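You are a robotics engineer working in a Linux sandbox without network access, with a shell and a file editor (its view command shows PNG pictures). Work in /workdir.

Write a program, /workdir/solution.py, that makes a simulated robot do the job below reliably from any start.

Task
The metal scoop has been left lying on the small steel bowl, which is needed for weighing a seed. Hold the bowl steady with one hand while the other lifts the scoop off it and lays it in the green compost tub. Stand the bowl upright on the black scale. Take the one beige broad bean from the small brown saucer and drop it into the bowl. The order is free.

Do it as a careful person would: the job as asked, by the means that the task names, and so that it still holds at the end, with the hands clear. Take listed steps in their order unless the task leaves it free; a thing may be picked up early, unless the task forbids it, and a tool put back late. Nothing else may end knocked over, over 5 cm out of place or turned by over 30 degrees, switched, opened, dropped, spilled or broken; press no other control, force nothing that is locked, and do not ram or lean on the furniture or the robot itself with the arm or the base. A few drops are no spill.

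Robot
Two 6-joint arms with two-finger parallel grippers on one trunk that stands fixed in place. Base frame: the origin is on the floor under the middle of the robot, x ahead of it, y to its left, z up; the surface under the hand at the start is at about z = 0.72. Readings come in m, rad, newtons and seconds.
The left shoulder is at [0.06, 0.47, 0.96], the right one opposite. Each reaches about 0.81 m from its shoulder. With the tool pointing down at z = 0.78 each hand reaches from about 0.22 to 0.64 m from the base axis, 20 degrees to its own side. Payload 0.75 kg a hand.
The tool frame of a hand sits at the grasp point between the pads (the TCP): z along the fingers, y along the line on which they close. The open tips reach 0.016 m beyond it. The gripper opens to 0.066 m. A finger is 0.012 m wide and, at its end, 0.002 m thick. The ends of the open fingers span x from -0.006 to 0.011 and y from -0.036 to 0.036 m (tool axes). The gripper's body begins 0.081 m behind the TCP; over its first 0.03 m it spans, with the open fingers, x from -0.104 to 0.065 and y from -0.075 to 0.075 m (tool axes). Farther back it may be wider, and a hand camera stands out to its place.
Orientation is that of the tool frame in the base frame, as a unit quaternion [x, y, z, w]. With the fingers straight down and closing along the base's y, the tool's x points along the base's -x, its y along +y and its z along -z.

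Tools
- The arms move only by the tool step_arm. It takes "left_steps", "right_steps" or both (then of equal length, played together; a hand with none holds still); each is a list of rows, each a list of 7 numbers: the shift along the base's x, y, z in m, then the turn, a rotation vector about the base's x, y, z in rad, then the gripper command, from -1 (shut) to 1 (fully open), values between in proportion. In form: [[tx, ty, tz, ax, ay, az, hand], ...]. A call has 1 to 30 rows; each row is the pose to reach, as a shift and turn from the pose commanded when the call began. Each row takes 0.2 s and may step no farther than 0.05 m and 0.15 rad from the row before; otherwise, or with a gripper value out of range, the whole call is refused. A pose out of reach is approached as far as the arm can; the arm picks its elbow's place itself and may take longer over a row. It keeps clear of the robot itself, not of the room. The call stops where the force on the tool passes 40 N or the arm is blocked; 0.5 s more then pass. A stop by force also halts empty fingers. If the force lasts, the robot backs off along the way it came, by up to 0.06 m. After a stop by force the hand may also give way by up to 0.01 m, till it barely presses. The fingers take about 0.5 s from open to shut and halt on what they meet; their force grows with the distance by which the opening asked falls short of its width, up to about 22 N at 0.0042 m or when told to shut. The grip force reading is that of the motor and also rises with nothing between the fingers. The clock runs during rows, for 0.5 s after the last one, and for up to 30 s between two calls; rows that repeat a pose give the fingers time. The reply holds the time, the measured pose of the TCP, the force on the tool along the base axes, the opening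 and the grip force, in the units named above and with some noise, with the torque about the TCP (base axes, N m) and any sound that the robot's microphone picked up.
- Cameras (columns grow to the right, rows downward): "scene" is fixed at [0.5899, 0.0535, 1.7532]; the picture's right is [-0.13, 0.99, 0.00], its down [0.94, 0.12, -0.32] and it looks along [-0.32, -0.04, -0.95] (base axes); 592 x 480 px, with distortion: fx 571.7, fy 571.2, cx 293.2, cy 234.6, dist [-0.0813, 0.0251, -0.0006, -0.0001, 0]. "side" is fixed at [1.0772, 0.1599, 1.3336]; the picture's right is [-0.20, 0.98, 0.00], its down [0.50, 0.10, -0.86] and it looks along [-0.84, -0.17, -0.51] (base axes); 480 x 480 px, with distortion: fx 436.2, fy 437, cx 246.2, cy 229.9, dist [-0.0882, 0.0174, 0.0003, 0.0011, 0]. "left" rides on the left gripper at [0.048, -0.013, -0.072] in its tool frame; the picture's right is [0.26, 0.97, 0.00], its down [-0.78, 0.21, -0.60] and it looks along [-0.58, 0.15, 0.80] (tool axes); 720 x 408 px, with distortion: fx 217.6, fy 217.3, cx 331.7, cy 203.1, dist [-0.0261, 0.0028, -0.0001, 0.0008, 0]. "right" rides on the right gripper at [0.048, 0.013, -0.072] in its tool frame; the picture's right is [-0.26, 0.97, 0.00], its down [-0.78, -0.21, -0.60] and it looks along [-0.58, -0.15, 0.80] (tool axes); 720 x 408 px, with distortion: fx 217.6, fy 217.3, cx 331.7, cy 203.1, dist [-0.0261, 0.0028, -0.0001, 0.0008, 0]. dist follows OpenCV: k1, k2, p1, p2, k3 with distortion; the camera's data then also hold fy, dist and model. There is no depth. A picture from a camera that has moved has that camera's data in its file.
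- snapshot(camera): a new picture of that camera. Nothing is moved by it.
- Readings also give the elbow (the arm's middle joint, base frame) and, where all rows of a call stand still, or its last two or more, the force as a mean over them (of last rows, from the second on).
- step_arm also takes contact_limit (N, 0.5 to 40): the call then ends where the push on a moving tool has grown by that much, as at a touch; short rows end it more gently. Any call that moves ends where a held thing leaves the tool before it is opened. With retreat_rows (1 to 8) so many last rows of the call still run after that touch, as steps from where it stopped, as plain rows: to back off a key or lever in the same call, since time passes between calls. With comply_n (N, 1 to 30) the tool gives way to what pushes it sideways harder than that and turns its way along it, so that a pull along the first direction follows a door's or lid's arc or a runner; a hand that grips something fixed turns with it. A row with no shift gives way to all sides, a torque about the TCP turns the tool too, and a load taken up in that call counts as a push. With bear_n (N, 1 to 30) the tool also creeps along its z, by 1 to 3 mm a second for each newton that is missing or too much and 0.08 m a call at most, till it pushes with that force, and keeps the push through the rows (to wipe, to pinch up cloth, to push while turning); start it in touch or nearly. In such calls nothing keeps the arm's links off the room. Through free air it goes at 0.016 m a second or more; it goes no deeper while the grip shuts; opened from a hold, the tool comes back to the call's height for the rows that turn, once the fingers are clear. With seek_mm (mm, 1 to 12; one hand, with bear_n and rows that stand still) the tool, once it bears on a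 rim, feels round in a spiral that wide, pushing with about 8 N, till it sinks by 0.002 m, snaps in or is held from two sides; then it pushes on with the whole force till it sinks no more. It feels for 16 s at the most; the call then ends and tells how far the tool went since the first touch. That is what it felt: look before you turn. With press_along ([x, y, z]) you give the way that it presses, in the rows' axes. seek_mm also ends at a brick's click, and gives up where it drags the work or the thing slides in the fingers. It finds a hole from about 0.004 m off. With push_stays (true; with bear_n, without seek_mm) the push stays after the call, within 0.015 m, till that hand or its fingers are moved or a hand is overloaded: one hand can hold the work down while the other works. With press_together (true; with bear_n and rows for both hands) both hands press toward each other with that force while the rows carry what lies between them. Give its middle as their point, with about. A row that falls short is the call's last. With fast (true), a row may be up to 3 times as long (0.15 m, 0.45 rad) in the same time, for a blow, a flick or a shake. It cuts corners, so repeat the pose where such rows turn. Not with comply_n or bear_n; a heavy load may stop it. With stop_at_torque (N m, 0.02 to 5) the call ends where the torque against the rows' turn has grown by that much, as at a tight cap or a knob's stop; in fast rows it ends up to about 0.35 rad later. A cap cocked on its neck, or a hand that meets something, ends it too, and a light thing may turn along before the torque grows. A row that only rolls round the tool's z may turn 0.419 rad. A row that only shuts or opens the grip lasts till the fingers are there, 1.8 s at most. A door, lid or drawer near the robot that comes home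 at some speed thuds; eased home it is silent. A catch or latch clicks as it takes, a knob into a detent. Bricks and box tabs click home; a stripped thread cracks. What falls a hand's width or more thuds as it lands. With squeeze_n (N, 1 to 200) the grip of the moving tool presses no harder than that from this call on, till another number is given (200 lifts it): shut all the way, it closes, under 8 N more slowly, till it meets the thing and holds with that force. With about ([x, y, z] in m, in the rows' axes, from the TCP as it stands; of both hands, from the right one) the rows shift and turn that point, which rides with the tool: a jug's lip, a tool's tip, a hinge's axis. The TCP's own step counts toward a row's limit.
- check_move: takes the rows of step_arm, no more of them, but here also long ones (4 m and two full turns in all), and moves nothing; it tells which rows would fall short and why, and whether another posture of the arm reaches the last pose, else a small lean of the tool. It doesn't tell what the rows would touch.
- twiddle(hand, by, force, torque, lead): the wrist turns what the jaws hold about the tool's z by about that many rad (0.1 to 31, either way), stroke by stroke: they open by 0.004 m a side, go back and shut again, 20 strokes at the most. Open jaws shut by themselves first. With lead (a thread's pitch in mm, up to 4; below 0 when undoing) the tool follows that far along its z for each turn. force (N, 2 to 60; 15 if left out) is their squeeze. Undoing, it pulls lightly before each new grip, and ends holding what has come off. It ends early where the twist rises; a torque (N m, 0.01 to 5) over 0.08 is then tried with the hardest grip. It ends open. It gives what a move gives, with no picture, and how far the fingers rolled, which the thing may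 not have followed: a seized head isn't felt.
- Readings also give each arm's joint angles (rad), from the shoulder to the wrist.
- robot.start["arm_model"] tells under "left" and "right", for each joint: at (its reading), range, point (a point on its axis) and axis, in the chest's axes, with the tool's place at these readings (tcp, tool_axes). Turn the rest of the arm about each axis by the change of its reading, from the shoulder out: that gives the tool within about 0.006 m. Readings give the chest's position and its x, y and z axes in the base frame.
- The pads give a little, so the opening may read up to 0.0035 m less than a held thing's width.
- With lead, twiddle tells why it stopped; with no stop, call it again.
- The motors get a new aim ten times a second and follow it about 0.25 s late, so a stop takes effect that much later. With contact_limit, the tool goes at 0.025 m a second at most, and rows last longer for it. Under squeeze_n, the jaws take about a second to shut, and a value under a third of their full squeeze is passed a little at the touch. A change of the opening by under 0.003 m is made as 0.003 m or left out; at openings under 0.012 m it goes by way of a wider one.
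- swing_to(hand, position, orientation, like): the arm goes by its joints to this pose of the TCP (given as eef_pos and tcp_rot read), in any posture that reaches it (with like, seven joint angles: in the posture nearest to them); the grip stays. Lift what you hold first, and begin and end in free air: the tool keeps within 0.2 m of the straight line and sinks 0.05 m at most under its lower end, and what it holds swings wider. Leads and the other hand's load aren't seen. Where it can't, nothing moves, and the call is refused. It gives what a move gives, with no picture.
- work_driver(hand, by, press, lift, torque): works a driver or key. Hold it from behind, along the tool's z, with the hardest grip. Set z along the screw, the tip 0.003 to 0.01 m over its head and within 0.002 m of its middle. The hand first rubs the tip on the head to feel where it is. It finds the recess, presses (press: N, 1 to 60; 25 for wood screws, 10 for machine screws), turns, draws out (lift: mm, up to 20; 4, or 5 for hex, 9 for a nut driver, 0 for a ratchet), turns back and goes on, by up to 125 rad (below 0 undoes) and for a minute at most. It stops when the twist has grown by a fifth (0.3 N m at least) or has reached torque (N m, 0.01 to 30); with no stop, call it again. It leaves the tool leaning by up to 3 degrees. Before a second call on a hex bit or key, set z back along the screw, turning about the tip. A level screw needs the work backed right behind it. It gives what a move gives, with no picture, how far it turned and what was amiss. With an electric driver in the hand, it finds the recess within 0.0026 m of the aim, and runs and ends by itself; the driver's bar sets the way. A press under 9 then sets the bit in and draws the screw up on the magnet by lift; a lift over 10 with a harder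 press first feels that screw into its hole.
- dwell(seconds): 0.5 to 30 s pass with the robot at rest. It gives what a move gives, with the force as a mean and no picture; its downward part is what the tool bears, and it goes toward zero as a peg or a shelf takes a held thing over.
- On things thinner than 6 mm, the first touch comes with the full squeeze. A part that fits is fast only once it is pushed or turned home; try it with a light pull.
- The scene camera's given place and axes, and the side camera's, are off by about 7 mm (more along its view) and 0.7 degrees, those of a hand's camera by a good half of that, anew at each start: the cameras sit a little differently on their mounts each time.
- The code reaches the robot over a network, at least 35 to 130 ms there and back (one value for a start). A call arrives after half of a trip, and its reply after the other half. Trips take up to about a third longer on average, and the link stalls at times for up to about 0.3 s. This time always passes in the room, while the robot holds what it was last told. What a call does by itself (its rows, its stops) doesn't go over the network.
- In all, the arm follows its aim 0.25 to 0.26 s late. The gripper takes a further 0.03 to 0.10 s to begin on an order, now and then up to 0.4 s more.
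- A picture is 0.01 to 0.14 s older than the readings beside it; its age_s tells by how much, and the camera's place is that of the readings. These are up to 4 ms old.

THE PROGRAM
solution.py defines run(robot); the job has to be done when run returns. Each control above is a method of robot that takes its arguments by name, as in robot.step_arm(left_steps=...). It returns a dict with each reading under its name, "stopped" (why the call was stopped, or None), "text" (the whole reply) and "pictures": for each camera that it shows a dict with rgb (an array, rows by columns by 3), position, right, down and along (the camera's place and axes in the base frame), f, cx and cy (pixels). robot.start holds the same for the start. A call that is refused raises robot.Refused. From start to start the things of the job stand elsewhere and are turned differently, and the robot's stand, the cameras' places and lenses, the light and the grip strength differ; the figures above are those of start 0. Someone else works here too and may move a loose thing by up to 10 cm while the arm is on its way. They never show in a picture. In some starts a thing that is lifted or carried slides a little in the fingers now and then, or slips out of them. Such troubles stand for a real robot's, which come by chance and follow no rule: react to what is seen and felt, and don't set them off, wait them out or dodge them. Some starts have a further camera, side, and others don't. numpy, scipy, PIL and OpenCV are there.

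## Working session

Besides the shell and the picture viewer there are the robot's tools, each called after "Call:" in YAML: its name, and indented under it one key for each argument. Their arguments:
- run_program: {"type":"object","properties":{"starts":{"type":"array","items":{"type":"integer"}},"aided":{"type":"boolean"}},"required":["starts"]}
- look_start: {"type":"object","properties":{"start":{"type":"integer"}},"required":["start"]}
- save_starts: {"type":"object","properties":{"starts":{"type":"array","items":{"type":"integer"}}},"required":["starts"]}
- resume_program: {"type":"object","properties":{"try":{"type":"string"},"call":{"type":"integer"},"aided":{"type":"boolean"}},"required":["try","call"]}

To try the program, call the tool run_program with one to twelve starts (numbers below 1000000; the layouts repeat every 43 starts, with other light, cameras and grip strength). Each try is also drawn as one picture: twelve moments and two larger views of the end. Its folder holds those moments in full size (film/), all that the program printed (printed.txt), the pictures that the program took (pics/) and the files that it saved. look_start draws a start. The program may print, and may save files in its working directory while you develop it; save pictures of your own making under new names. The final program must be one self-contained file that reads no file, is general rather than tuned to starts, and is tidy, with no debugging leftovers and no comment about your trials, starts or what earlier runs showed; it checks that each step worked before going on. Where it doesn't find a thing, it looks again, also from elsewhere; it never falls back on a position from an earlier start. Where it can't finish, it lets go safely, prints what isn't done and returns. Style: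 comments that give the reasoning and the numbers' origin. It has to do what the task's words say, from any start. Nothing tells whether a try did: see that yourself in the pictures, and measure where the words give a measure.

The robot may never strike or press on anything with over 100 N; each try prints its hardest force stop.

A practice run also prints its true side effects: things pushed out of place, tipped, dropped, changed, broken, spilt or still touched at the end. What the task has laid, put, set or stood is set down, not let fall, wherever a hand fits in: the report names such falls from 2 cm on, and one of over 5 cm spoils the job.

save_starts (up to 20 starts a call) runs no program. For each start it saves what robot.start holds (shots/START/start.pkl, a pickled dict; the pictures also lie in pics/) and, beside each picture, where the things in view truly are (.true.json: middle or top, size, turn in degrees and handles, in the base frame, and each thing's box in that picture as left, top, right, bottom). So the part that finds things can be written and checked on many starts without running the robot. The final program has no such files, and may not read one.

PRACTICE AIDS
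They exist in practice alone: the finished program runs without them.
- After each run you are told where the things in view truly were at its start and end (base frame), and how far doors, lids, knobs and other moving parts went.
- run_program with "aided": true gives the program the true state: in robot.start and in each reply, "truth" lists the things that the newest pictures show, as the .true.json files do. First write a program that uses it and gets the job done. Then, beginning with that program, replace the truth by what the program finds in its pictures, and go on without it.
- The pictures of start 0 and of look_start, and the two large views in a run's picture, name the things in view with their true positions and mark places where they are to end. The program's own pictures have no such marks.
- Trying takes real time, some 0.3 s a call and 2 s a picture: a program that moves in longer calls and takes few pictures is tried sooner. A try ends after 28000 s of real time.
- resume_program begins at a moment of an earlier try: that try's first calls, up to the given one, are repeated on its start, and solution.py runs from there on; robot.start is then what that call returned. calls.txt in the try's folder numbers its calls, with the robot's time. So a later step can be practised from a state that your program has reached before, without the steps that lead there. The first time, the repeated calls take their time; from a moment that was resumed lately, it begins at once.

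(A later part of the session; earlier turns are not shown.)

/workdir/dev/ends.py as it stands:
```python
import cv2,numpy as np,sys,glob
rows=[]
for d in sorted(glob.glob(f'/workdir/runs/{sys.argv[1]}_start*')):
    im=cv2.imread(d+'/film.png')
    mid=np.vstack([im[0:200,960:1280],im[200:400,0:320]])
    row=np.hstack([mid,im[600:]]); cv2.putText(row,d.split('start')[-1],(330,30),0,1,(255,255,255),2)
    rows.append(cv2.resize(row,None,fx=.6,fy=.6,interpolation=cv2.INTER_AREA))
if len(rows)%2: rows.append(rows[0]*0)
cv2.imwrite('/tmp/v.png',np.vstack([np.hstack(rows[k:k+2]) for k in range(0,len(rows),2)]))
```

Call:
run_program:
  starts: [9069,9070,9071,9072,9073,9074]

```text
start 9069: the program ran to its end; ended at 257 s after 152 calls; force stops 0; side effects: none; picture: runs/040_start9069/film.png
truly, at the start (base frame, m): weighing dish middle [0.405, 0.05, 0.743], turned -90.0 degrees; compost scoop middle [0.405, 0.041, 0.778], turned -89.0 degrees; compost tub middle [0.35, 0.418, 0.765], turned -92.0 degrees; seed scale pan top [0.393, -0.2, 0.738], turned -90.0 degrees; broad bean seed middle [0.28, -0.05, 0.727], turned -90.0 degrees; bean saucer middle [0.28, -0.05, 0.73], turned -90.0 degrees; seed scale middle [0.375, -0.2, 0.729], turned -90.0 degrees; seed scale tare button middle [0.289, -0.255, 0.739], slid to -0.0 (shut 0.0, open 0.002); tansy leaves middle [0.64, 0.083, 0.844], turned to -0.0 degrees (shut 0.0, open 75.0); tansy leaves middle [0.625, 0.03, 0.842], turned to 0.3 degrees (shut 0.0, open 75.0); comfrey leaves middle [0.621, 0.316, 0.861], turned to 0.0 degrees (shut 0.0, open 75.0); comfrey leaves middle [0.616, 0.361, 0.871], turned to 0.2 degrees (shut 0.0, open 75.0); wire card holder middle [0.637, -0.28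, 0.983], turned -90.0 degrees; tansy plant middle [0.638, 0.058, 0.766], turned -93.0 degrees
truly, at the end (base frame, m): weighing dish middle [0.401, -0.199, 0.761], turned -141.0 degrees; compost scoop middle [0.33, 0.42, 0.761], turned -126.0 degrees; compost tub middle [0.348, 0.417, 0.765], turned -93.0 degrees; seed scale pan top [0.393, -0.2, 0.738], turned -90.0 degrees; broad bean seed middle [0.397, -0.201, 0.745], turned -83.0 degrees; seed scale tare button middle [0.289, -0.255, 0.739], slid to -0.0 (shut 0.0, open 0.002); seed scale middle [0.375, -0.2, 0.729], turned -90.0 degrees; comfrey leaves middle [0.616, 0.361, 0.871], turned to 0.2 degrees (shut 0.0, open 75.0); wire card holder middle [0.637, -0.28, 0.983], turned -90.0 degrees; comfrey leaves middle [0.607, 0.46, 0.88], turned to 0.6 degrees (shut 0.0, open 75.0); comfrey leaves middle [0.621, 0.316, 0.861], turned to 0.0 degrees (shut 0.0, open 75.0); comfrey leaves middle [0.641, 0.436, 0.872], turned to -0.3 degrees (shut 0.0, open 75.0); tagetes leaves middle [0.669, -0.389, 0.882], turned to 0.1 degrees (shut 0.0, open 75.0); tagetes leaves middle [0.665, -0.486, 0.88], turned to -0.0 degrees (shut 0.0, open 75.0); comfrey plant middle [0.622, 0.334, 0.769], turned -93.0 degrees; bean saucer middle [0.284, -0.049, 0.73], turned -90.0 degrees
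truly, parts that move: seed scale tare button slides from 0 (shut) to 2 (open) mm: -0 at the start, -0 to -0 on the way, -0 at the end; tansy leaves turns from 0 (shut) to 75 (open) degrees: -0 at the start, -0 to 0.3 on the way, 0.3 at the end; comfrey leaves turns from 0 (shut) to 75 (open) degrees: 0 at the start, 0 to 0.2 on the way, 0 at the end; comfrey leaves turns from 0 (shut) to 75 (open) degrees: 0.6 at the start, -0.3 to 0.6 on the way, -0.3 at the end; tansy leaves turns from 0 (shut) to 75 (open) degrees: 0.3 at the start, 0.3 to 0.3 on the way, 0.3 at the end; tagetes leaves turns from 0 (shut) to 75 (open) degrees: 0.1 at the start, 0.1 to 0.1 on the way, 0.1 at the end; tagetes leaves turns from 0 (shut) to 75 (open) degrees: -0 at the start, -0 to -0 on the way, -0 at the end; tagetes leaves turns from 0 (shut) to 75 (open) degrees: 0.1 at the start, 0.1 to 0.1 on the way, 0.1 at the end
Done.

start 9070: the program ran to its end; ended at 269 s after 165 calls; force stops 0; side effects: none; picture: runs/040_start9070/film.png
truly, at the start (base frame, m): weighing dish middle [0.355, 0.05, 0.743], turned -90.0 degrees; compost scoop middle [0.355, 0.041, 0.778], turned -89.0 degrees; compost tub middle [0.322, 0.305, 0.765], turned -82.0 degrees; seed scale pan top [0.343, -0.2, 0.738], turned -90.0 degrees; broad bean seed middle [0.23, -0.05, 0.727], turned -90.0 degrees; comfrey leaves middle [0.571, 0.316, 0.861], turned to 0.0 degrees (shut 0.0, open 75.0); seed scale middle [0.325, -0.2, 0.729], turned -90.0 degrees; bean saucer middle [0.23, -0.05, 0.73], turned -90.0 degrees; comfrey leaves middle [0.566, 0.361, 0.871], turned to 0.2 degrees (shut 0.0, open 75.0); tansy leaves middle [0.575, 0.03, 0.842], turned to 0.3 degrees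 (shut 0.0, open 75.0); tansy leaves middle [0.59, 0.083, 0.844], turned to -0.0 degrees (shut 0.0, open 75.0); tansy leaves middle [0.615, -0.091, 0.844], turned to 0.1 degrees (shut 0.0, open 75.0); tansy leaves middle [0.616, -0.038, 0.831], turned to 0.0 degrees (shut 0.0, open 75.0); seed scale tare button middle [0.239, -0.255, 0.739], slid to -0.0 (shut 0.0, open 0.002); wire card holder middle [0.587, -0.28, 0.983], turned -90.0 degrees; comfrey plant middle [0.572, 0.334, 0.769], turned -93.0 degrees
truly, at the end (base frame, m): weighing dish middle [0.347, -0.196, 0.761], turned -137.0 degrees; compost scoop middle [0.328, 0.309, 0.763], turned -110.0 degrees; compost tub middle [0.322, 0.305, 0.765], turned -82.0 degrees; seed scale pan top [0.343, -0.2, 0.738], turned -90.0 degrees; broad bean seed middle [0.345, -0.2, 0.745], turned -91.0 degrees; wire card holder middle [0.587, -0.28, 0.983], turned -90.0 degrees; seed scale tare button middle [0.239, -0.255, 0.739], slid to -0.0 (shut 0.0, open 0.002); comfrey leaves middle [0.566, 0.361, 0.871], turned to 0.2 degrees (shut 0.0, open 75.0); comfrey leaves middle [0.557, 0.46, 0.88], turned to 0.6 degrees (shut 0.0, open 75.0); comfrey leaves middle [0.571, 0.316, 0.861], turned to 0.0 degrees (shut 0.0, open 75.0); seed scale middle [0.325, -0.2, 0.729], turned -90.0 degrees; comfrey leaves middle [0.591, 0.436, 0.872], turned to -0.3 degrees (shut 0.0, open 75.0); tagetes leaves middle [0.619, -0.389, 0.882], turned to 0.1 degrees (shut 0.0, open 75.0); tagetes leaves middle [0.615, -0.486, 0.88], turned to -0.0 degrees (shut 0.0, open 75.0); comfrey plant middle [0.572, 0.334, 0.769], turned -93.0 degrees; comfrey plant middle [0.58, 0.452, 0.769], turned -87.0 degrees
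truly, parts that move: comfrey leaves turns from 0 (shut) to 75 (open) degrees: 0 at the start, 0 to 0.2 on the way, 0 at the end; tansy leaves turns from 0 (shut) to 75 (open) degrees: 0.3 at the start, -0 to 0.3 on the way, 0.3 at the end; tansy leaves turns from 0 (shut) to 75 (open) degrees: 0.1 at the start, 0 to 0.1 on the way, 0 at the end; seed scale tare button slides from 0 (shut) to 2 (open) mm: -0 at the start, -0 to -0 on the way, -0 at the end; comfrey leaves turns from 0 (shut) to 75 (open) degrees: 0.6 at the start, -0.3 to 0.6 on the way, -0.3 at the end; tagetes leaves turns from 0 (shut) to 75 (open) degrees: 0.1 at the start, 0.1 to 0.1 on the way, 0.1 at the end; tagetes leaves turns from 0 (shut) to 75 (open) degrees: -0 at the start, -0 to -0 on the way, -0 at the end; tansy leaves turns from 0 (shut) to 75 (open) degrees: -0 at the start, -0 to 0.3 on the way, 0.3 at the end
Done.

start 9071: the program ran to its end; ended at 245 s after 146 calls; force stops 0; side effects: none; picture: runs/040_start9071/film.png
truly, at the start (base frame, m): weighing dish middle [0.405, 0.0, 0.743], turned -90.0 degrees; compost scoop middle [0.405, -0.009, 0.778], turned -89.0 degrees; compost tub middle [0.379, 0.253, 0.765], turned 96.0 degrees; seed scale pan top [0.393, -0.25, 0.738], turned -90.0 degrees; broad bean seed middle [0.28, -0.1, 0.727], turned -90.0 degrees; wire card holder middle [0.637, -0.33, 0.983], turned -90.0 degrees; seed scale middle [0.375, -0.25, 0.729], turned -90.0 degrees; seed scale tare button middle [0.289, -0.305, 0.739], slid to -0.0 (shut 0.0, open 0.002); bean saucer middle [0.28, -0.1, 0.73], turned -90.0 degrees; tansy leaves middle [0.665, -0.141, 0.844], turned to 0.1 degrees (shut 0.0, open 75.0); tansy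 leaves middle [0.625, -0.02, 0.842], turned to 0.3 degrees (shut 0.0, open 75.0); tansy leaves middle [0.666, -0.089, 0.831], turned to 0.0 degrees (shut 0.0, open 75.0); tansy leaves middle [0.64, 0.032, 0.844], turned to -0.0 degrees (shut 0.0, open 75.0); tagetes leaves middle [0.669, -0.439, 0.882], turned to 0.1 degrees (shut 0.0, open 75.0); price card middle [0.758, -0.245, 1.188], turned -90.0 degrees; tansy plant middle [0.668, -0.119, 0.766], turned -86.0 degrees
truly, at the end (base frame, m): weighing dish middle [0.401, -0.25, 0.761], turned -136.0 degrees; compost scoop middle [0.345, 0.238, 0.761], turned -112.0 degrees; compost tub middle [0.374, 0.252, 0.765], turned 94.0 degrees; seed scale pan top [0.393, -0.25, 0.738], turned -90.0 degrees; broad bean seed middle [0.385, -0.234, 0.745], turned 30.0 degrees; seed scale tare button middle [0.289, -0.305, 0.739], slid to -0.0 (shut 0.0, open 0.002); seed scale middle [0.375, -0.25, 0.729], turned -90.0 degrees; comfrey leaves middle [0.607, 0.41, 0.88], turned to 0.6 degrees (shut 0.0, open 75.0); wire card holder middle [0.637, -0.33, 0.983], turned -90.0 degrees; comfrey leaves middle [0.616, 0.311, 0.871], turned to 0.2 degrees (shut 0.0, open 75.0); comfrey leaves middle [0.621, 0.266, 0.861], turned to 0.0 degrees (shut 0.0, open 75.0); comfrey leaves middle [0.641, 0.385, 0.872], turned to -0.3 degrees (shut 0.0, open 75.0); bean saucer middle [0.276, -0.1, 0.73], turned -90.0 degrees; tagetes leaves middle [0.669, -0.439, 0.882], turned to 0.1 degrees (shut 0.0, open 75.0); comfrey plant middle [0.622, 0.284, 0.769], turned -93.0 degrees; comfrey plant middle [0.63, 0.402, 0.769], turned -87.0 degrees
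truly, parts that move: seed scale tare button slides from 0 (shut) to 2 (open) mm: -0 at the start, -0 to -0 on the way, -0 at the end; tansy leaves turns from 0 (shut) to 75 (open) degrees: 0.1 at the start, 0 to 0.1 on the way, 0 at the end; tansy leaves turns from 0 (shut) to 75 (open) degrees: 0.3 at the start, -0 to 0.3 on the way, -0 at the end; tagetes leaves turns from 0 (shut) to 75 (open) degrees: 0.1 at the start, 0.1 to 0.1 on the way, 0.1 at the end; comfrey leaves turns from 0 (shut) to 75 (open) degrees: 0.6 at the start, -0.3 to 0.6 on the way, -0.3 at the end; comfrey leaves turns from 0 (shut) to 75 (open) degrees: 0.2 at the start, 0 to 0.2 on the way, 0 at the end; tansy leaves turns from 0 (shut) to 75 (open) degrees: -0 at the start, -0 to 0.3 on the way, 0.3 at the end; tansy leaves turns from 0 (shut) to 75 (open) degrees: 0.3 at the start, 0.3 to 0.3 on the way, 0.3 at the end
Done.

start 9072: the program ran to its end; ended at 240 s after 149 calls; force stops 0; side effects: none; picture: runs/040_start9072/film.png
truly, at the start (base frame, m): weighing dish middle [0.405, 0.0, 0.743], turned -90.0 degrees; compost scoop middle [0.405, -0.009, 0.778], turned -89.0 degrees; compost tub middle [0.351, 0.365, 0.765], turned -79.0 degrees; seed scale pan top [0.393, -0.25, 0.738], turned -90.0 degrees; broad bean seed middle [0.28, -0.1, 0.727], turned -90.0 degrees; bean saucer middle [0.28, -0.1, 0.73], turned -90.0 degrees; seed scale middle [0.375, -0.25, 0.729], turned -90.0 degrees; comfrey leaves middle [0.621, 0.266, 0.861], turned to 0.0 degrees (shut 0.0, open 75.0); seed scale tare button middle [0.289, -0.305, 0.739], slid to -0.0 (shut 0.0, open 0.002); comfrey leaves middle [0.616, 0.311, 0.871], turned to 0.2 degrees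 (shut 0.0, open 75.0); tansy leaves middle [0.64, 0.032, 0.844], turned to -0.0 degrees (shut 0.0, open 75.0); wire card holder middle [0.637, -0.33, 0.983], turned -90.0 degrees; tansy leaves middle [0.625, -0.02, 0.842], turned to 0.3 degrees (shut 0.0, open 75.0); tansy leaves middle [0.665, -0.141, 0.844], turned to 0.1 degrees (shut 0.0, open 75.0); tansy leaves middle [0.666, -0.089, 0.831], turned to 0.0 degrees (shut 0.0, open 75.0); comfrey plant middle [0.622, 0.284, 0.769], turned -93.0 degrees
truly, at the end (base frame, m): weighing dish middle [0.402, -0.245, 0.761], turned -141.0 degrees; compost scoop middle [0.342, 0.362, 0.762], turned -110.0 degrees; compost tub middle [0.351, 0.365, 0.765], turned -79.0 degrees; seed scale pan top [0.393, -0.25, 0.738], turned -90.0 degrees; broad bean seed middle [0.401, -0.251, 0.745], turned -97.0 degrees; seed scale tare button middle [0.289, -0.305, 0.739], slid to -0.0 (shut 0.0, open 0.002); seed scale middle [0.375, -0.25, 0.729], turned -90.0 degrees; comfrey leaves middle [0.607, 0.41, 0.88], turned to 0.6 degrees (shut 0.0, open 75.0); wire card holder middle [0.637, -0.33, 0.983], turned -90.0 degrees; comfrey leaves middle [0.616, 0.311, 0.871], turned to 0.2 degrees (shut 0.0, open 75.0); comfrey leaves middle [0.621, 0.266, 0.861], turned to 0.0 degrees (shut 0.0, open 75.0); comfrey leaves middle [0.641, 0.385, 0.872], turned to -0.3 degrees (shut 0.0, open 75.0); bean saucer middle [0.276, -0.101, 0.73], turned -90.0 degrees; tagetes leaves middle [0.669, -0.439, 0.882], turned to 0.1 degrees (shut 0.0, open 75.0); comfrey plant middle [0.622, 0.284, 0.769], turned -93.0 degrees; comfrey plant middle [0.63, 0.402, 0.769], turned -87.0 degrees
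truly, parts that move: comfrey leaves turns from 0 (shut) to 75 (open) degrees: 0 at the start, 0 to 0.2 on the way, 0 at the end; seed scale tare button slides from 0 (shut) to 2 (open) mm: -0 at the start, -0 to -0 on the way, -0 at the end; tansy leaves turns from 0 (shut) to 75 (open) degrees: -0 at the start, -0 to 0.3 on the way, -0 at the end; tansy leaves turns from 0 (shut) to 75 (open) degrees: 0.1 at the start, 0 to 0.1 on the way, 0 at the end; comfrey leaves turns from 0 (shut) to 75 (open) degrees: 0.6 at the start, -0.3 to 0.6 on the way, -0.3 at the end; tagetes leaves turns from 0 (shut) to 75 (open) degrees: 0.1 at the start, 0.1 to 0.1 on the way, 0.1 at the end; tansy leaves turns from 0 (shut) to 75 (open) degrees: 0.3 at the start, 0.3 to 0.3 on the way, 0.3 at the end; comfrey leaves turns from 0 (shut) to 75 (open) degrees: 0 at the start, 0 to 0.6 on the way, 0.6 at the end
Done.

start 9073: the program ran to its end; ended at 236 s after 147 calls; force stops 0; side effects: none; picture: runs/040_start9073/film.png
truly, at the start (base frame, m): weighing dish middle [0.455, 0.0, 0.743], turned -90.0 degrees; compost scoop middle [0.455, -0.01, 0.778], turned -89.0 degrees; compost tub middle [0.35, 0.289, 0.765], turned -176.0 degrees; seed scale pan top [0.443, -0.25, 0.738], turned -90.0 degrees; broad bean seed middle [0.33, -0.1, 0.727], turned -90.0 degrees; bean saucer middle [0.33, -0.1, 0.73], turned -90.0 degrees; seed scale tare button middle [0.339, -0.305, 0.739], slid to -0.0 (shut 0.0, open 0.002); seed scale middle [0.425, -0.25, 0.729], turned -90.0 degrees; tansy leaves middle [0.675, -0.02, 0.842], turned to 0.3 degrees (shut 0.0, open 75.0); wire card holder middle [0.687, -0.33, 0.983], turned -90.0 degrees; tansy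 leaves middle [0.715, -0.141, 0.844], turned to 0.1 degrees (shut 0.0, open 75.0); tansy leaves middle [0.716, -0.089, 0.831], turned to 0.0 degrees (shut 0.0, open 75.0); tansy leaves middle [0.69, 0.032, 0.844], turned to -0.0 degrees (shut 0.0, open 75.0)
truly, at the end (base frame, m): weighing dish middle [0.448, -0.245, 0.761], turned -136.0 degrees; compost scoop middle [0.355, 0.281, 0.762], turned -149.0 degrees; compost tub middle [0.35, 0.289, 0.765], turned -176.0 degrees; seed scale pan top [0.443, -0.25, 0.738], turned -90.0 degrees; broad bean seed middle [0.444, -0.247, 0.745], turned -92.0 degrees; seed scale tare button middle [0.339, -0.305, 0.739], slid to -0.0 (shut 0.0, open 0.002); seed scale middle [0.425, -0.25, 0.729], turned -90.0 degrees; comfrey leaves middle [0.657, 0.41, 0.88], turned to 0.6 degrees (shut 0.0, open 75.0); wire card holder middle [0.687, -0.33, 0.983], turned -90.0 degrees; comfrey leaves middle [0.666, 0.311, 0.871], turned to 0.2 degrees (shut 0.0, open 75.0); bean saucer middle [0.331, -0.099, 0.73], turned -90.0 degrees; comfrey leaves middle [0.671, 0.266, 0.861], turned to 0.0 degrees (shut 0.0, open 75.0); comfrey leaves middle [0.691, 0.385, 0.872], turned to -0.3 degrees (shut 0.0, open 75.0)
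truly, parts that move: seed scale tare button slides from 0 (shut) to 2 (open) mm: -0 at the start, -0 to -0 on the way, -0 at the end; tansy leaves turns from 0 (shut) to 75 (open) degrees: 0.3 at the start, -0 to 0.3 on the way, -0 at the end; tansy leaves turns from 0 (shut) to 75 (open) degrees: 0.1 at the start, 0 to 0.1 on the way, 0 at the end; comfrey leaves turns from 0 (shut) to 75 (open) degrees: 0.6 at the start, -0.3 to 0.6 on the way, -0.3 at the end; comfrey leaves turns from 0 (shut) to 75 (open) degrees: 0.2 at the start, 0 to 0.2 on the way, 0 at the end; tagetes leaves turns from 0 (shut) to 75 (open) degrees: 0.1 at the start, 0.1 to 0.1 on the way, 0.1 at the end; comfrey leaves turns from 0 (shut) to 75 (open) degrees: 0 at the start, 0 to 0.6 on the way, 0.6 at the end; tansy leaves turns from 0 (shut) to 75 (open) degrees: 0.3 at the start, 0.3 to 0.3 on the way, 0.3 at the end
Done.

start 9074: the program ran to its end; ended at 256 s after 147 calls; force stops 0; side effects: none; picture: runs/040_start9074/film.png
truly, at the start (base frame, m): weighing dish middle [0.455, 0.05, 0.743], turned -90.0 degrees; compost scoop middle [0.455, 0.041, 0.778], turned -89.0 degrees; compost tub middle [0.407, 0.356, 0.765], turned -1.0 degrees; seed scale pan top [0.443, -0.2, 0.738], turned -90.0 degrees; broad bean seed middle [0.33, -0.05, 0.727], turned -90.0 degrees; comfrey leaves middle [0.671, 0.316, 0.861], turned to 0.0 degrees (shut 0.0, open 75.0); comfrey leaves middle [0.666, 0.361, 0.871], turned to 0.2 degrees (shut 0.0, open 75.0); comfrey leaves middle [0.657, 0.46, 0.88], turned to 0.6 degrees (shut 0.0, open 75.0); comfrey plant middle [0.672, 0.334, 0.769], turned -93.0 degrees; bean saucer middle [0.33, -0.05, 0.73],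 turned -90.0 degrees; tansy leaves middle [0.69, 0.082, 0.844], turned to -0.0 degrees (shut 0.0, open 75.0); comfrey leaves middle [0.691, 0.435, 0.872], turned to -0.3 degrees (shut 0.0, open 75.0); seed scale tare button middle [0.339, -0.255, 0.739], slid to -0.0 (shut 0.0, open 0.002); tansy leaves middle [0.675, 0.03, 0.842], turned to 0.3 degrees (shut 0.0, open 75.0); seed scale middle [0.425, -0.2, 0.729], turned -90.0 degrees; comfrey plant middle [0.68, 0.452, 0.769], turned -87.0 degrees
truly, at the end (base frame, m): weighing dish middle [0.451, -0.198, 0.761], turned -139.0 degrees; compost scoop middle [0.408, 0.343, 0.761], turned -159.0 degrees; compost tub middle [0.407, 0.356, 0.765], turned -1.0 degrees; seed scale pan top [0.443, -0.2, 0.738], turned -90.0 degrees; broad bean seed middle [0.448, -0.199, 0.745], turned -94.0 degrees; seed scale tare button middle [0.339, -0.255, 0.739], slid to -0.0 (shut 0.0, open 0.002); seed scale middle [0.425, -0.2, 0.729], turned -90.0 degrees; comfrey leaves middle [0.666, 0.361, 0.871], turned to 0.2 degrees (shut 0.0, open 75.0); comfrey leaves middle [0.657, 0.46, 0.88], turned to 0.6 degrees (shut 0.0, open 75.0); wire card holder middle [0.687, -0.28, 0.983], turned -90.0 degrees; comfrey leaves middle [0.671, 0.316, 0.861], turned to 0.0 degrees (shut 0.0, open 75.0); comfrey leaves middle [0.691, 0.435, 0.872], turned to -0.3 degrees (shut 0.0, open 75.0); bean saucer middle [0.336, -0.047, 0.73], turned -90.0 degrees
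truly, parts that move: comfrey leaves turns from 0 (shut) to 75 (open) degrees: 0 at the start, 0 to 0.2 on the way, 0 at the end; comfrey leaves turns from 0 (shut) to 75 (open) degrees: 0.6 at the start, -0.3 to 0.6 on the way, -0.3 at the end; tansy leaves turns from 0 (shut) to 75 (open) degrees: -0 at the start, -0 to 0.3 on the way, -0 at the end; seed scale tare button slides from 0 (shut) to 2 (open) mm: -0 at the start, -0 to -0 on the way, -0 at the end; tansy leaves turns from 0 (shut) to 75 (open) degrees: 0.1 at the start, 0 to 0.1 on the way, 0 at the end; tagetes leaves turns from 0 (shut) to 75 (open) degrees: 0.1 at the start, 0.1 to 0.1 on the way, 0.1 at the end; comfrey leaves turns from 0 (shut) to 75 (open) degrees: 0 at the start, 0 to 0.2 on the way, 0.2 at the end; tansy leaves turns from 0 (shut) to 75 (open) degrees: 0.3 at the start, 0.3 to 0.3 on the way, 0.3 at the end
Done.
```

Call:
run_program:
  starts: [9075,9076,9077,9078,9079,9080]

```text
start 9075: the program ran to its end; ended at 239 s after 146 calls; force stops 0; side effects: none; picture: runs/041_start9075/film.png
truly, at the start (base frame, m): weighing dish middle [0.405, 0.0, 0.743], turned -90.0 degrees; compost scoop middle [0.405, -0.01, 0.778], turned -89.0 degrees; compost tub middle [0.337, 0.293, 0.765], turned -158.0 degrees; seed scale pan top [0.393, -0.25, 0.738], turned -90.0 degrees; broad bean seed middle [0.28, -0.1, 0.727], turned -90.0 degrees; bean saucer middle [0.28, -0.1, 0.73], turned -90.0 degrees; seed scale middle [0.375, -0.25, 0.729], turned -90.0 degrees; seed scale tare button middle [0.289, -0.305, 0.739], slid to -0.0 (shut 0.0, open 0.002); comfrey leaves middle [0.621, 0.266, 0.861], turned to 0.0 degrees (shut 0.0, open 75.0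); tansy leaves middle [0.64, 0.032, 0.844], turned to -0.0 degrees (shut 0.0, open 75.0); comfrey leaves middle [0.616, 0.311, 0.871], turned to 0.2 degrees (shut 0.0, open 75.0); tansy leaves middle [0.625, -0.02, 0.842], turned to 0.3 degrees (shut 0.0, open 75.0); wire card holder middle [0.637, -0.33, 0.983], turned -90.0 degrees; tansy leaves middle [0.665, -0.141, 0.844], turned to 0.1 degrees (shut 0.0, open 75.0); tansy leaves middle [0.666, -0.089, 0.831], turned to 0.0 degrees (shut 0.0, open 75.0); comfrey plant middle [0.622, 0.284, 0.769], turned -93.0 degrees
truly, at the end (base frame, m): weighing dish middle [0.399, -0.246, 0.761], turned -140.0 degrees; compost scoop middle [0.332, 0.301, 0.762], turned -131.0 degrees; compost tub middle [0.337, 0.293, 0.765], turned -158.0 degrees; seed scale pan top [0.393, -0.25, 0.738], turned -90.0 degrees; broad bean seed middle [0.398, -0.251, 0.745], turned -88.0 degrees; seed scale tare button middle [0.289, -0.305, 0.739], slid to -0.0 (shut 0.0, open 0.002); seed scale middle [0.375, -0.25, 0.729], turned -90.0 degrees; comfrey leaves middle [0.607, 0.41, 0.88], turned to 0.6 degrees (shut 0.0, open 75.0); wire card holder middle [0.637, -0.33, 0.983], turned -90.0 degrees; comfrey leaves middle [0.616, 0.311, 0.871], turned to 0.2 degrees (shut 0.0, open 75.0); comfrey leaves middle [0.621, 0.266, 0.861], turned to 0.0 degrees (shut 0.0, open 75.0); comfrey leaves middle [0.641, 0.385, 0.872], turned to -0.3 degrees (shut 0.0, open 75.0); bean saucer middle [0.278, -0.1, 0.73], turned -90.0 degrees; tagetes leaves middle [0.669, -0.439, 0.882], turned to 0.1 degrees (shut 0.0, open 75.0); comfrey plant middle [0.622, 0.284, 0.769], turned -93.0 degrees; comfrey plant middle [0.63, 0.402, 0.769], turned -87.0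 degrees
truly, parts that move: seed scale tare button slides from 0 (shut) to 2 (open) mm: -0 at the start, -0 to -0 on the way, -0 at the end; comfrey leaves turns from 0 (shut) to 75 (open) degrees: 0 at the start, 0 to 0.2 on the way, 0 at the end; tansy leaves turns from 0 (shut) to 75 (open) degrees: -0 at the start, -0 to 0.3 on the way, 0.3 at the end; tansy leaves turns from 0 (shut) to 75 (open) degrees: 0.1 at the start, 0 to 0.1 on the way, 0 at the end; comfrey leaves turns from 0 (shut) to 75 (open) degrees: 0.6 at the start, -0.3 to 0.6 on the way, -0.3 at the end; tagetes leaves turns from 0 (shut) to 75 (open) degrees: 0.1 at the start, 0.1 to 0.1 on the way, 0.1 at the end; tansy leaves turns from 0 (shut) to 75 (open) degrees: 0.3 at the start, 0.3 to 0.3 on the way, 0.3 at the end; comfrey leaves turns from 0 (shut) to 75 (open) degrees: 0 at the start, 0 to 0.6 on the way, 0.6 at the end
Done.

start 9076: the program ran to its end; ended at 242 s after 147 calls; force stops 0; side effects: none; picture: runs/041_start9076/film.png
truly, at the start (base frame, m): weighing dish middle [0.405, 0.05, 0.743], turned -90.0 degrees; compost scoop middle [0.405, 0.04, 0.778], turned -89.0 degrees; compost tub middle [0.361, 0.384, 0.765], turned 102.0 degrees; seed scale pan top [0.393, -0.2, 0.738], turned -90.0 degrees; broad bean seed middle [0.28, -0.05, 0.727], turned -90.0 degrees; bean saucer middle [0.28, -0.05, 0.73], turned -90.0 degrees; seed scale middle [0.375, -0.2, 0.729], turned -90.0 degrees; seed scale tare button middle [0.289, -0.255, 0.739], slid to -0.0 (shut 0.0, open 0.002); tansy leaves middle [0.64, 0.082, 0.844], turned to -0.0 degrees (shut 0.0, open 75.0); comfrey leaves middle [0.621, 0.316, 0.861], turned to 0.0 degrees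 (shut 0.0, open 75.0); tansy leaves middle [0.625, 0.03, 0.842], turned to 0.3 degrees (shut 0.0, open 75.0); comfrey leaves middle [0.616, 0.361, 0.871], turned to 0.2 degrees (shut 0.0, open 75.0); wire card holder middle [0.637, -0.28, 0.983], turned -90.0 degrees; tansy leaves middle [0.665, -0.091, 0.844], turned to 0.1 degrees (shut 0.0, open 75.0)
truly, at the end (base frame, m): weighing dish middle [0.398, -0.2, 0.761], turned -137.0 degrees; compost scoop middle [0.348, 0.396, 0.76], turned -111.0 degrees; compost tub middle [0.361, 0.384, 0.765], turned 102.0 degrees; seed scale pan top [0.393, -0.2, 0.738], turned -90.0 degrees; broad bean seed middle [0.398, -0.201, 0.745], turned -91.0 degrees; seed scale tare button middle [0.289, -0.255, 0.739], slid to -0.0 (shut 0.0, open 0.002); seed scale middle [0.375, -0.2, 0.729], turned -90.0 degrees; wire card holder middle [0.637, -0.28, 0.983], turned -90.0 degrees; comfrey leaves middle [0.616, 0.361, 0.871], turned to 0.2 degrees (shut 0.0, open 75.0); comfrey leaves middle [0.607, 0.46, 0.88], turned to 0.6 degrees (shut 0.0, open 75.0); comfrey leaves middle [0.621, 0.316, 0.861], turned to 0.0 degrees (shut 0.0, open 75.0); comfrey leaves middle [0.641, 0.435, 0.872], turned to -0.3 degrees (shut 0.0, open 75.0); tagetes leaves middle [0.669, -0.389, 0.882], turned to 0.1 degrees (shut 0.0, open 75.0); tagetes leaves middle [0.664, -0.486, 0.88], turned to -0.0 degrees (shut 0.0, open 75.0); comfrey plant middle [0.622, 0.334, 0.769], turned -93.0 degrees; bean saucer middle [0.276, -0.05, 0.73], turned -90.0 degrees
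truly, parts that move: seed scale tare button slides from 0 (shut) to 2 (open) mm: -0 at the start, -0 to -0 on the way, -0 at the end; tansy leaves turns from 0 (shut) to 75 (open) degrees: -0 at the start, -0 to 0.3 on the way, 0.3 at the end; comfrey leaves turns from 0 (shut) to 75 (open) degrees: 0 at the start, 0 to 0.2 on the way, 0 at the end; tansy leaves turns from 0 (shut) to 75 (open) degrees: 0.1 at the start, 0 to 0.1 on the way, 0 at the end; comfrey leaves turns from 0 (shut) to 75 (open) degrees: 0.6 at the start, -0.3 to 0.6 on the way, -0.3 at the end; tagetes leaves turns from 0 (shut) to 75 (open) degrees: 0.1 at the start, 0.1 to 0.1 on the way, 0.1 at the end; tagetes leaves turns from 0 (shut) to 75 (open) degrees: -0 at the start, -0 to -0 on the way, -0 at the end; tagetes leaves turns from 0 (shut) to 75 (open) degrees: 0.1 at the start, 0.1 to 0.1 on the way, 0.1 at the end
Done.

start 9077: the program ran to its end; ended at 460 s after 251 calls; force stops 0; side effects: none; picture: runs/041_start9077/film.png
truly, at the start (base frame, m): weighing dish middle [0.455, -0.05, 0.743], turned -90.0 degrees; compost scoop middle [0.455, -0.06, 0.778], turned -89.0 degrees; compost tub middle [0.358, 0.307, 0.765], turned -178.0 degrees; seed scale pan top [0.443, -0.3, 0.738], turned -90.0 degrees; broad bean seed middle [0.33, -0.15, 0.727], turned -90.0 degrees; bean saucer middle [0.33, -0.15, 0.73], turned -90.0 degrees; seed scale middle [0.425, -0.3, 0.729], turned -90.0 degrees; seed scale tare button middle [0.339, -0.355, 0.739], slid to -0.0 (shut 0.0, open 0.002); tansy leaves middle [0.674, -0.07, 0.842], turned to 0.3 degrees (shut 0.0, open 75.0); tansy leaves middle [0.715, -0.191, 0.844], turned to 0.1 degrees (shut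 0.0, open 75.0); tansy leaves middle [0.716, -0.139, 0.831], turned to 0.0 degrees (shut 0.0, open 75.0); tansy leaves middle [0.69, -0.018, 0.844], turned to -0.0 degrees (shut 0.0, open 75.0); comfrey leaves middle [0.671, 0.216, 0.861], turned to 0.0 degrees (shut 0.0, open 75.0); wire card holder middle [0.687, -0.38, 0.983], turned -90.0 degrees; comfrey leaves middle [0.666, 0.261, 0.871], turned to 0.2 degrees (shut 0.0, open 75.0); tansy plant middle [0.718, -0.169, 0.766], turned -86.0 degrees
truly, at the end (base frame, m): weighing dish middle [0.451, -0.297, 0.761], turned -133.0 degrees; compost scoop middle [0.354, 0.295, 0.762], turned -154.0 degrees; compost tub middle [0.358, 0.307, 0.765], turned -178.0 degrees; seed scale pan top [0.443, -0.3, 0.738], turned -90.0 degrees; broad bean seed middle [0.455, -0.303, 0.745], turned -74.0 degrees; seed scale tare button middle [0.339, -0.355, 0.739], slid to -0.0 (shut 0.0, open 0.002); seed scale middle [0.425, -0.3, 0.729], turned -90.0 degrees; bean saucer middle [0.337, -0.149, 0.73], turned -89.0 degrees; comfrey leaves middle [0.657, 0.36, 0.88], turned to 0.6 degrees (shut 0.0, open 75.0); wire card holder middle [0.687, -0.38, 0.983], turned -90.0 degrees; comfrey leaves middle [0.666, 0.261, 0.871], turned to 0.2 degrees (shut 0.0, open 75.0); comfrey leaves middle [0.691, 0.335, 0.872], turned to -0.3 degrees (shut 0.0, open 75.0); comfrey leaves middle [0.671, 0.216, 0.861], turned to 0.0 degrees (shut 0.0, open 75.0)
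truly, parts that move: seed scale tare button slides from 0 (shut) to 2 (open) mm: -0 at the start, -0 to -0 on the way, -0 at the end; tansy leaves turns from 0 (shut) to 75 (open) degrees: 0.3 at the start, -0 to 0.3 on the way, -0 at the end; tansy leaves turns from 0 (shut) to 75 (open) degrees: 0.1 at the start, 0 to 0.1 on the way, 0 at the end; comfrey leaves turns from 0 (shut) to 75 (open) degrees: 0 at the start, 0 to 0.2 on the way, 0 at the end; comfrey leaves turns from 0 (shut) to 75 (open) degrees: 0.6 at the start, 0 to 0.6 on the way, 0.6 at the end; comfrey leaves turns from 0 (shut) to 75 (open) degrees: 0.6 at the start, -0.3 to 0.6 on the way, -0.3 at the end; tagetes leaves turns from 0 (shut) to 75 (open) degrees: 0.1 at the start, 0.1 to 0.1 on the way, 0.1 at the end; tansy leaves turns from 0 (shut) to 75 (open) degrees: 0.3 at the start, 0.3 to 0.3 on the way, 0.3 at the end
move_scoop: the left hand does not reach [ 0.47 -0.05  0.86]
move_scoop: the bowl with the scoop is not where it was
move_scoop: the scoop is not to be seen
move_scoop: the bowl with the scoop is not where it was
Done.

start 9078: the program ran to its end; ended at 248 s after 153 calls; force stops 0; side effects: none; picture: runs/041_start9078/film.png
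truly, at the start (base frame, m): weighing dish middle [0.455, -0.05, 0.743], turned -90.0 degrees; compost scoop middle [0.455, -0.059, 0.778], turned -89.0 degrees; compost tub middle [0.334, 0.32, 0.765], turned -94.0 degrees; seed scale pan top [0.443, -0.3, 0.738], turned -90.0 degrees; broad bean seed middle [0.33, -0.15, 0.727], turned -90.0 degrees; bean saucer middle [0.33, -0.15, 0.73], turned -90.0 degrees; seed scale middle [0.425, -0.3, 0.729], turned -90.0 degrees; seed scale tare button middle [0.339, -0.355, 0.739], slid to -0.0 (shut 0.0, open 0.002); comfrey leaves middle [0.671, 0.216, 0.861], turned to 0.0 degrees (shut 0.0, open 75.0); wire card holder middle [0.687, -0.38, 0.983], turned -90.0 degrees; comfrey leaves middle [0.666, 0.261, 0.871], turned to 0.2 degrees (shut 0.0, open 75.0); tansy leaves middle [0.674, -0.07, 0.842], turned to 0.3 degrees (shut 0.0, open 75.0); tansy leaves middle [0.715, -0.191, 0.844], turned to 0.1 degrees (shut 0.0, open 75.0); tansy leaves middle [0.716, -0.139, 0.831], turned to 0.0 degrees (shut 0.0, open 75.0); tansy leaves middle [0.69, -0.018, 0.844], turned to -0.0 degrees (shut 0.0, open 75.0); comfrey plant middle [0.672, 0.234, 0.769], turned -93.0 degrees
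truly, at the end (base frame, m): weighing dish middle [0.45, -0.296, 0.761], turned -134.0 degrees; compost scoop middle [0.334, 0.323, 0.763], turned -126.0 degrees; compost tub middle [0.334, 0.32, 0.765], turned -94.0 degrees; seed scale pan top [0.443, -0.3, 0.738], turned -90.0 degrees; broad bean seed middle [0.449, -0.297, 0.745], turned -80.0 degrees; seed scale tare button middle [0.339, -0.355, 0.739], slid to -0.0 (shut 0.0, open 0.002); seed scale middle [0.425, -0.3, 0.729], turned -90.0 degrees; bean saucer middle [0.334, -0.149, 0.73], turned -90.0 degrees; comfrey leaves middle [0.657, 0.36, 0.88], turned to 0.6 degrees (shut 0.0, open 75.0); wire card holder middle [0.687, -0.38, 0.983], turned -90.0 degrees; comfrey leaves middle [0.666, 0.261, 0.871], turned to 0.2 degrees (shut 0.0, open 75.0); comfrey leaves middle [0.691, 0.335, 0.872], turned to -0.3 degrees (shut 0.0, open 75.0); comfrey leaves middle [0.671, 0.216, 0.861], turned to 0.0 degrees (shut 0.0, open 75.0)
truly, parts that move: seed scale tare button slides from 0 (shut) to 2 (open) mm: -0 at the start, -0 to -0 on the way, -0 at the end; comfrey leaves turns from 0 (shut) to 75 (open) degrees: 0 at the start, 0 to 0.2 on the way, 0 at the end; tansy leaves turns from 0 (shut) to 75 (open) degrees: 0.3 at the start, -0 to 0.3 on the way, -0 at the end; tansy leaves turns from 0 (shut) to 75 (open) degrees: 0.1 at the start, 0 to 0.1 on the way, 0 at the end; comfrey leaves turns from 0 (shut) to 75 (open) degrees: 0.6 at the start, -0.3 to 0.6 on the way, -0.3 at the end; tagetes leaves turns from 0 (shut) to 75 (open) degrees: 0.1 at the start, 0.1 to 0.1 on the way, 0.1 at the end; comfrey leaves turns from 0 (shut) to 75 (open) degrees: 0 at the start, 0 to 0.6 on the way, 0.6 at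 the end; tansy leaves turns from 0 (shut) to 75 (open) degrees: 0.3 at the start, 0.3 to 0.3 on the way, 0.3 at the end
Done.

start 9079: the program ran to its end; ended at 257 s after 147 calls; force stops 0; side effects: none; picture: runs/041_start9079/film.png
truly, at the start (base frame, m): weighing dish middle [0.455, -0.05, 0.743], turned -90.0 degrees; compost scoop middle [0.455, -0.06, 0.778], turned -89.0 degrees; compost tub middle [0.355, 0.243, 0.765], turned 105.0 degrees; seed scale pan top [0.443, -0.3, 0.738], turned -90.0 degrees; broad bean seed middle [0.33, -0.15, 0.727], turned -90.0 degrees; bean saucer middle [0.33, -0.15, 0.73], turned -90.0 degrees; seed scale middle [0.425, -0.3, 0.729], turned -90.0 degrees; seed scale tare button middle [0.339, -0.355, 0.739], slid to -0.0 (shut 0.0, open 0.002); comfrey leaves middle [0.671, 0.216, 0.861], turned to 0.0 degrees (shut 0.0, open 75.0); tansy leaves middle [0.69, -0.018, 0.844], turned to -0.0 degrees (shut 0.0, open 75.0); comfrey leaves middle [0.666, 0.261, 0.871], turned to 0.2 degrees (shut 0.0, open 75.0); tansy leaves middle [0.674, -0.07, 0.842], turned to 0.3 degrees (shut 0.0, open 75.0); wire card holder middle [0.687, -0.38, 0.983], turned -90.0 degrees; tansy leaves middle [0.715, -0.191, 0.844], turned to 0.1 degrees (shut 0.0, open 75.0); tansy leaves middle [0.716, -0.139, 0.831], turned to 0.0 degrees (shut 0.0, open 75.0); comfrey plant middle [0.672, 0.234, 0.769], turned -93.0 degrees
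truly, at the end (base frame, m): weighing dish middle [0.447, -0.3, 0.761], turned -138.0 degrees; compost scoop middle [0.355, 0.244, 0.762], turned -110.0 degrees; compost tub middle [0.355, 0.243, 0.765], turned 105.0 degrees; seed scale pan top [0.443, -0.3, 0.738], turned -90.0 degrees; broad bean seed middle [0.453, -0.304, 0.745], turned -98.0 degrees; seed scale tare button middle [0.339, -0.355, 0.739], slid to -0.0 (shut 0.0, open 0.002); seed scale middle [0.425, -0.3, 0.729], turned -90.0 degrees; bean saucer middle [0.329, -0.149, 0.73], turned -90.0 degrees; comfrey leaves middle [0.657, 0.36, 0.88], turned to 0.6 degrees (shut 0.0, open 75.0); wire card holder middle [0.687, -0.38, 0.983], turned -90.0 degrees; comfrey leaves middle [0.666, 0.261, 0.871], turned to 0.2 degrees (shut 0.0, open 75.0); comfrey leaves middle [0.691, 0.335, 0.872], turned to -0.3 degrees (shut 0.0, open 75.0); comfrey leaves middle [0.671, 0.216, 0.861], turned to 0.0 degrees (shut 0.0, open 75.0)
truly, parts that move: seed scale tare button slides from 0 (shut) to 2 (open) mm: -0 at the start, -0 to -0 on the way, -0 at the end; comfrey leaves turns from 0 (shut) to 75 (open) degrees: 0 at the start, 0 to 0.2 on the way, 0 at the end; tansy leaves turns from 0 (shut) to 75 (open) degrees: -0 at the start, -0 to 0.3 on the way, -0 at the end; tansy leaves turns from 0 (shut) to 75 (open) degrees: 0.1 at the start, 0 to 0.1 on the way, 0 at the end; comfrey leaves turns from 0 (shut) to 75 (open) degrees: 0.6 at the start, -0.3 to 0.6 on the way, -0.3 at the end; tagetes leaves turns from 0 (shut) to 75 (open) degrees: 0.1 at the start, 0.1 to 0.1 on the way, 0.1 at the end; comfrey leaves turns from 0 (shut) to 75 (open) degrees: 0.6 at the start, 0 to 0.6 on the way, 0.6 at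 the end; tansy leaves turns from 0 (shut) to 75 (open) degrees: 0.3 at the start, 0.3 to 0.3 on the way, 0.3 at the end
Done.

start 9080: the program ran to its end; ended at 239 s after 140 calls; force stops 0; side effects: none; picture: runs/041_start9080/film.png
truly, at the start (base frame, m): weighing dish middle [0.405, 0.0, 0.743], turned -90.0 degrees; compost scoop middle [0.405, -0.009, 0.778], turned -89.0 degrees; compost tub middle [0.384, 0.264, 0.765], turned 87.0 degrees; seed scale pan top [0.393, -0.25, 0.738], turned -90.0 degrees; broad bean seed middle [0.28, -0.1, 0.727], turned -90.0 degrees; bean saucer middle [0.28, -0.1, 0.73], turned -90.0 degrees; seed scale middle [0.375, -0.25, 0.729], turned -90.0 degrees; seed scale tare button middle [0.289, -0.305, 0.739], slid to -0.0 (shut 0.0, open 0.002); comfrey leaves middle [0.621, 0.266, 0.861], turned to 0.0 degrees (shut 0.0, open 75.0); comfrey leaves middle [0.616, 0.311, 0.871], turned to 0.2 degrees (shut 0.0, open 75.0); tansy leaves middle [0.64, 0.032, 0.844], turned to -0.0 degrees (shut 0.0, open 75.0); wire card holder middle [0.637, -0.33, 0.983], turned -90.0 degrees; tansy leaves middle [0.625, -0.02, 0.842], turned to 0.3 degrees (shut 0.0, open 75.0); tansy leaves middle [0.665, -0.141, 0.844], turned to 0.1 degrees (shut 0.0, open 75.0); tansy leaves middle [0.666, -0.089, 0.831], turned to 0.0 degrees (shut 0.0, open 75.0); comfrey plant middle [0.622, 0.284, 0.769], turned -93.0 degrees
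truly, at the end (base frame, m): weighing dish middle [0.397, -0.251, 0.761], turned -139.0 degrees; compost scoop middle [0.38, 0.269, 0.761], turned -130.0 degrees; compost tub middle [0.384, 0.264, 0.765], turned 87.0 degrees; seed scale pan top [0.393, -0.25, 0.738], turned -90.0 degrees; broad bean seed middle [0.398, -0.259, 0.745], turned -91.0 degrees; seed scale tare button middle [0.289, -0.305, 0.739], slid to -0.0 (shut 0.0, open 0.002); seed scale middle [0.375, -0.25, 0.729], turned -90.0 degrees; comfrey leaves middle [0.607, 0.41, 0.88], turned to 0.6 degrees (shut 0.0, open 75.0); wire card holder middle [0.637, -0.33, 0.983], turned -90.0 degrees; comfrey leaves middle [0.616, 0.311, 0.871], turned to 0.2 degrees (shut 0.0, open 75.0); comfrey leaves middle [0.621, 0.266, 0.861], turned to 0.0 degrees (shut 0.0, open 75.0); comfrey leaves middle [0.641, 0.385, 0.872], turned to -0.3 degrees (shut 0.0, open 75.0); bean saucer middle [0.28, -0.099, 0.73], turned -90.0 degrees; tagetes leaves middle [0.669, -0.439, 0.882], turned to 0.1 degrees (shut 0.0, open 75.0); comfrey plant middle [0.622, 0.284, 0.769], turned -93.0 degrees; comfrey plant middle [0.63, 0.402, 0.769], turned -87.0 degrees
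truly, parts that move: seed scale tare button slides from 0 (shut) to 2 (open) mm: -0 at the start, -0 to -0 on the way, -0 at the end; comfrey leaves turns from 0 (shut) to 75 (open) degrees: 0 at the start, 0 to 0.2 on the way, 0 at the end; tansy leaves turns from 0 (shut) to 75 (open) degrees: -0 at the start, -0 to 0.3 on the way, 0.3 at the end; tansy leaves turns from 0 (shut) to 75 (open) degrees: 0.1 at the start, 0 to 0.1 on the way, 0 at the end; comfrey leaves turns from 0 (shut) to 75 (open) degrees: 0.6 at the start, -0.3 to 0.6 on the way, -0.3 at the end; tagetes leaves turns from 0 (shut) to 75 (open) degrees: 0.1 at the start, 0.1 to 0.1 on the way, 0.1 at the end; tansy leaves turns from 0 (shut) to 75 (open) degrees: -0 at the start, -0 to 0.3 on the way, 0.3 at the end; tansy leaves turns from 0 (shut) to 75 (open) degrees: 0.3 at the start, 0.3 to 0.3 on the way, 0.3 at the end
Done.
```

```bash
cd /workdir && md5sum solution.py final.py final_036.py && wc -l solution.py && ls runs | tail -30 && python dev/ends.py 039 && cp /tmp/v.png /tmp/v039.png && python dev/ends.py 040 && cp /tmp/v.png /tmp/v040.png && python dev/ends.py 041 && cp /tmp/v.png /tmp/v041.png
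```

```text
c69aa301dafb3f5312bf90e81eb0fddc  solution.py
c69aa301dafb3f5312bf90e81eb0fddc  final.py
c69aa301dafb3f5312bf90e81eb0fddc  final_036.py
1627 solution.py
037_start9051
037_start9052
037_start9053
038_start9054
038_start9055
038_start9056
038_start9057
038_start9058
038_start9059
038_start9060
038_start9061
039_start9062
039_start9063
039_start9064
039_start9065
039_start9066
039_start9067
039_start9068
040_start9069
040_start9070
040_start9071
040_start9072
040_start9073
040_start9074
041_start9075
041_start9076
041_start9077
041_start9078
041_start9079
041_start9080
```

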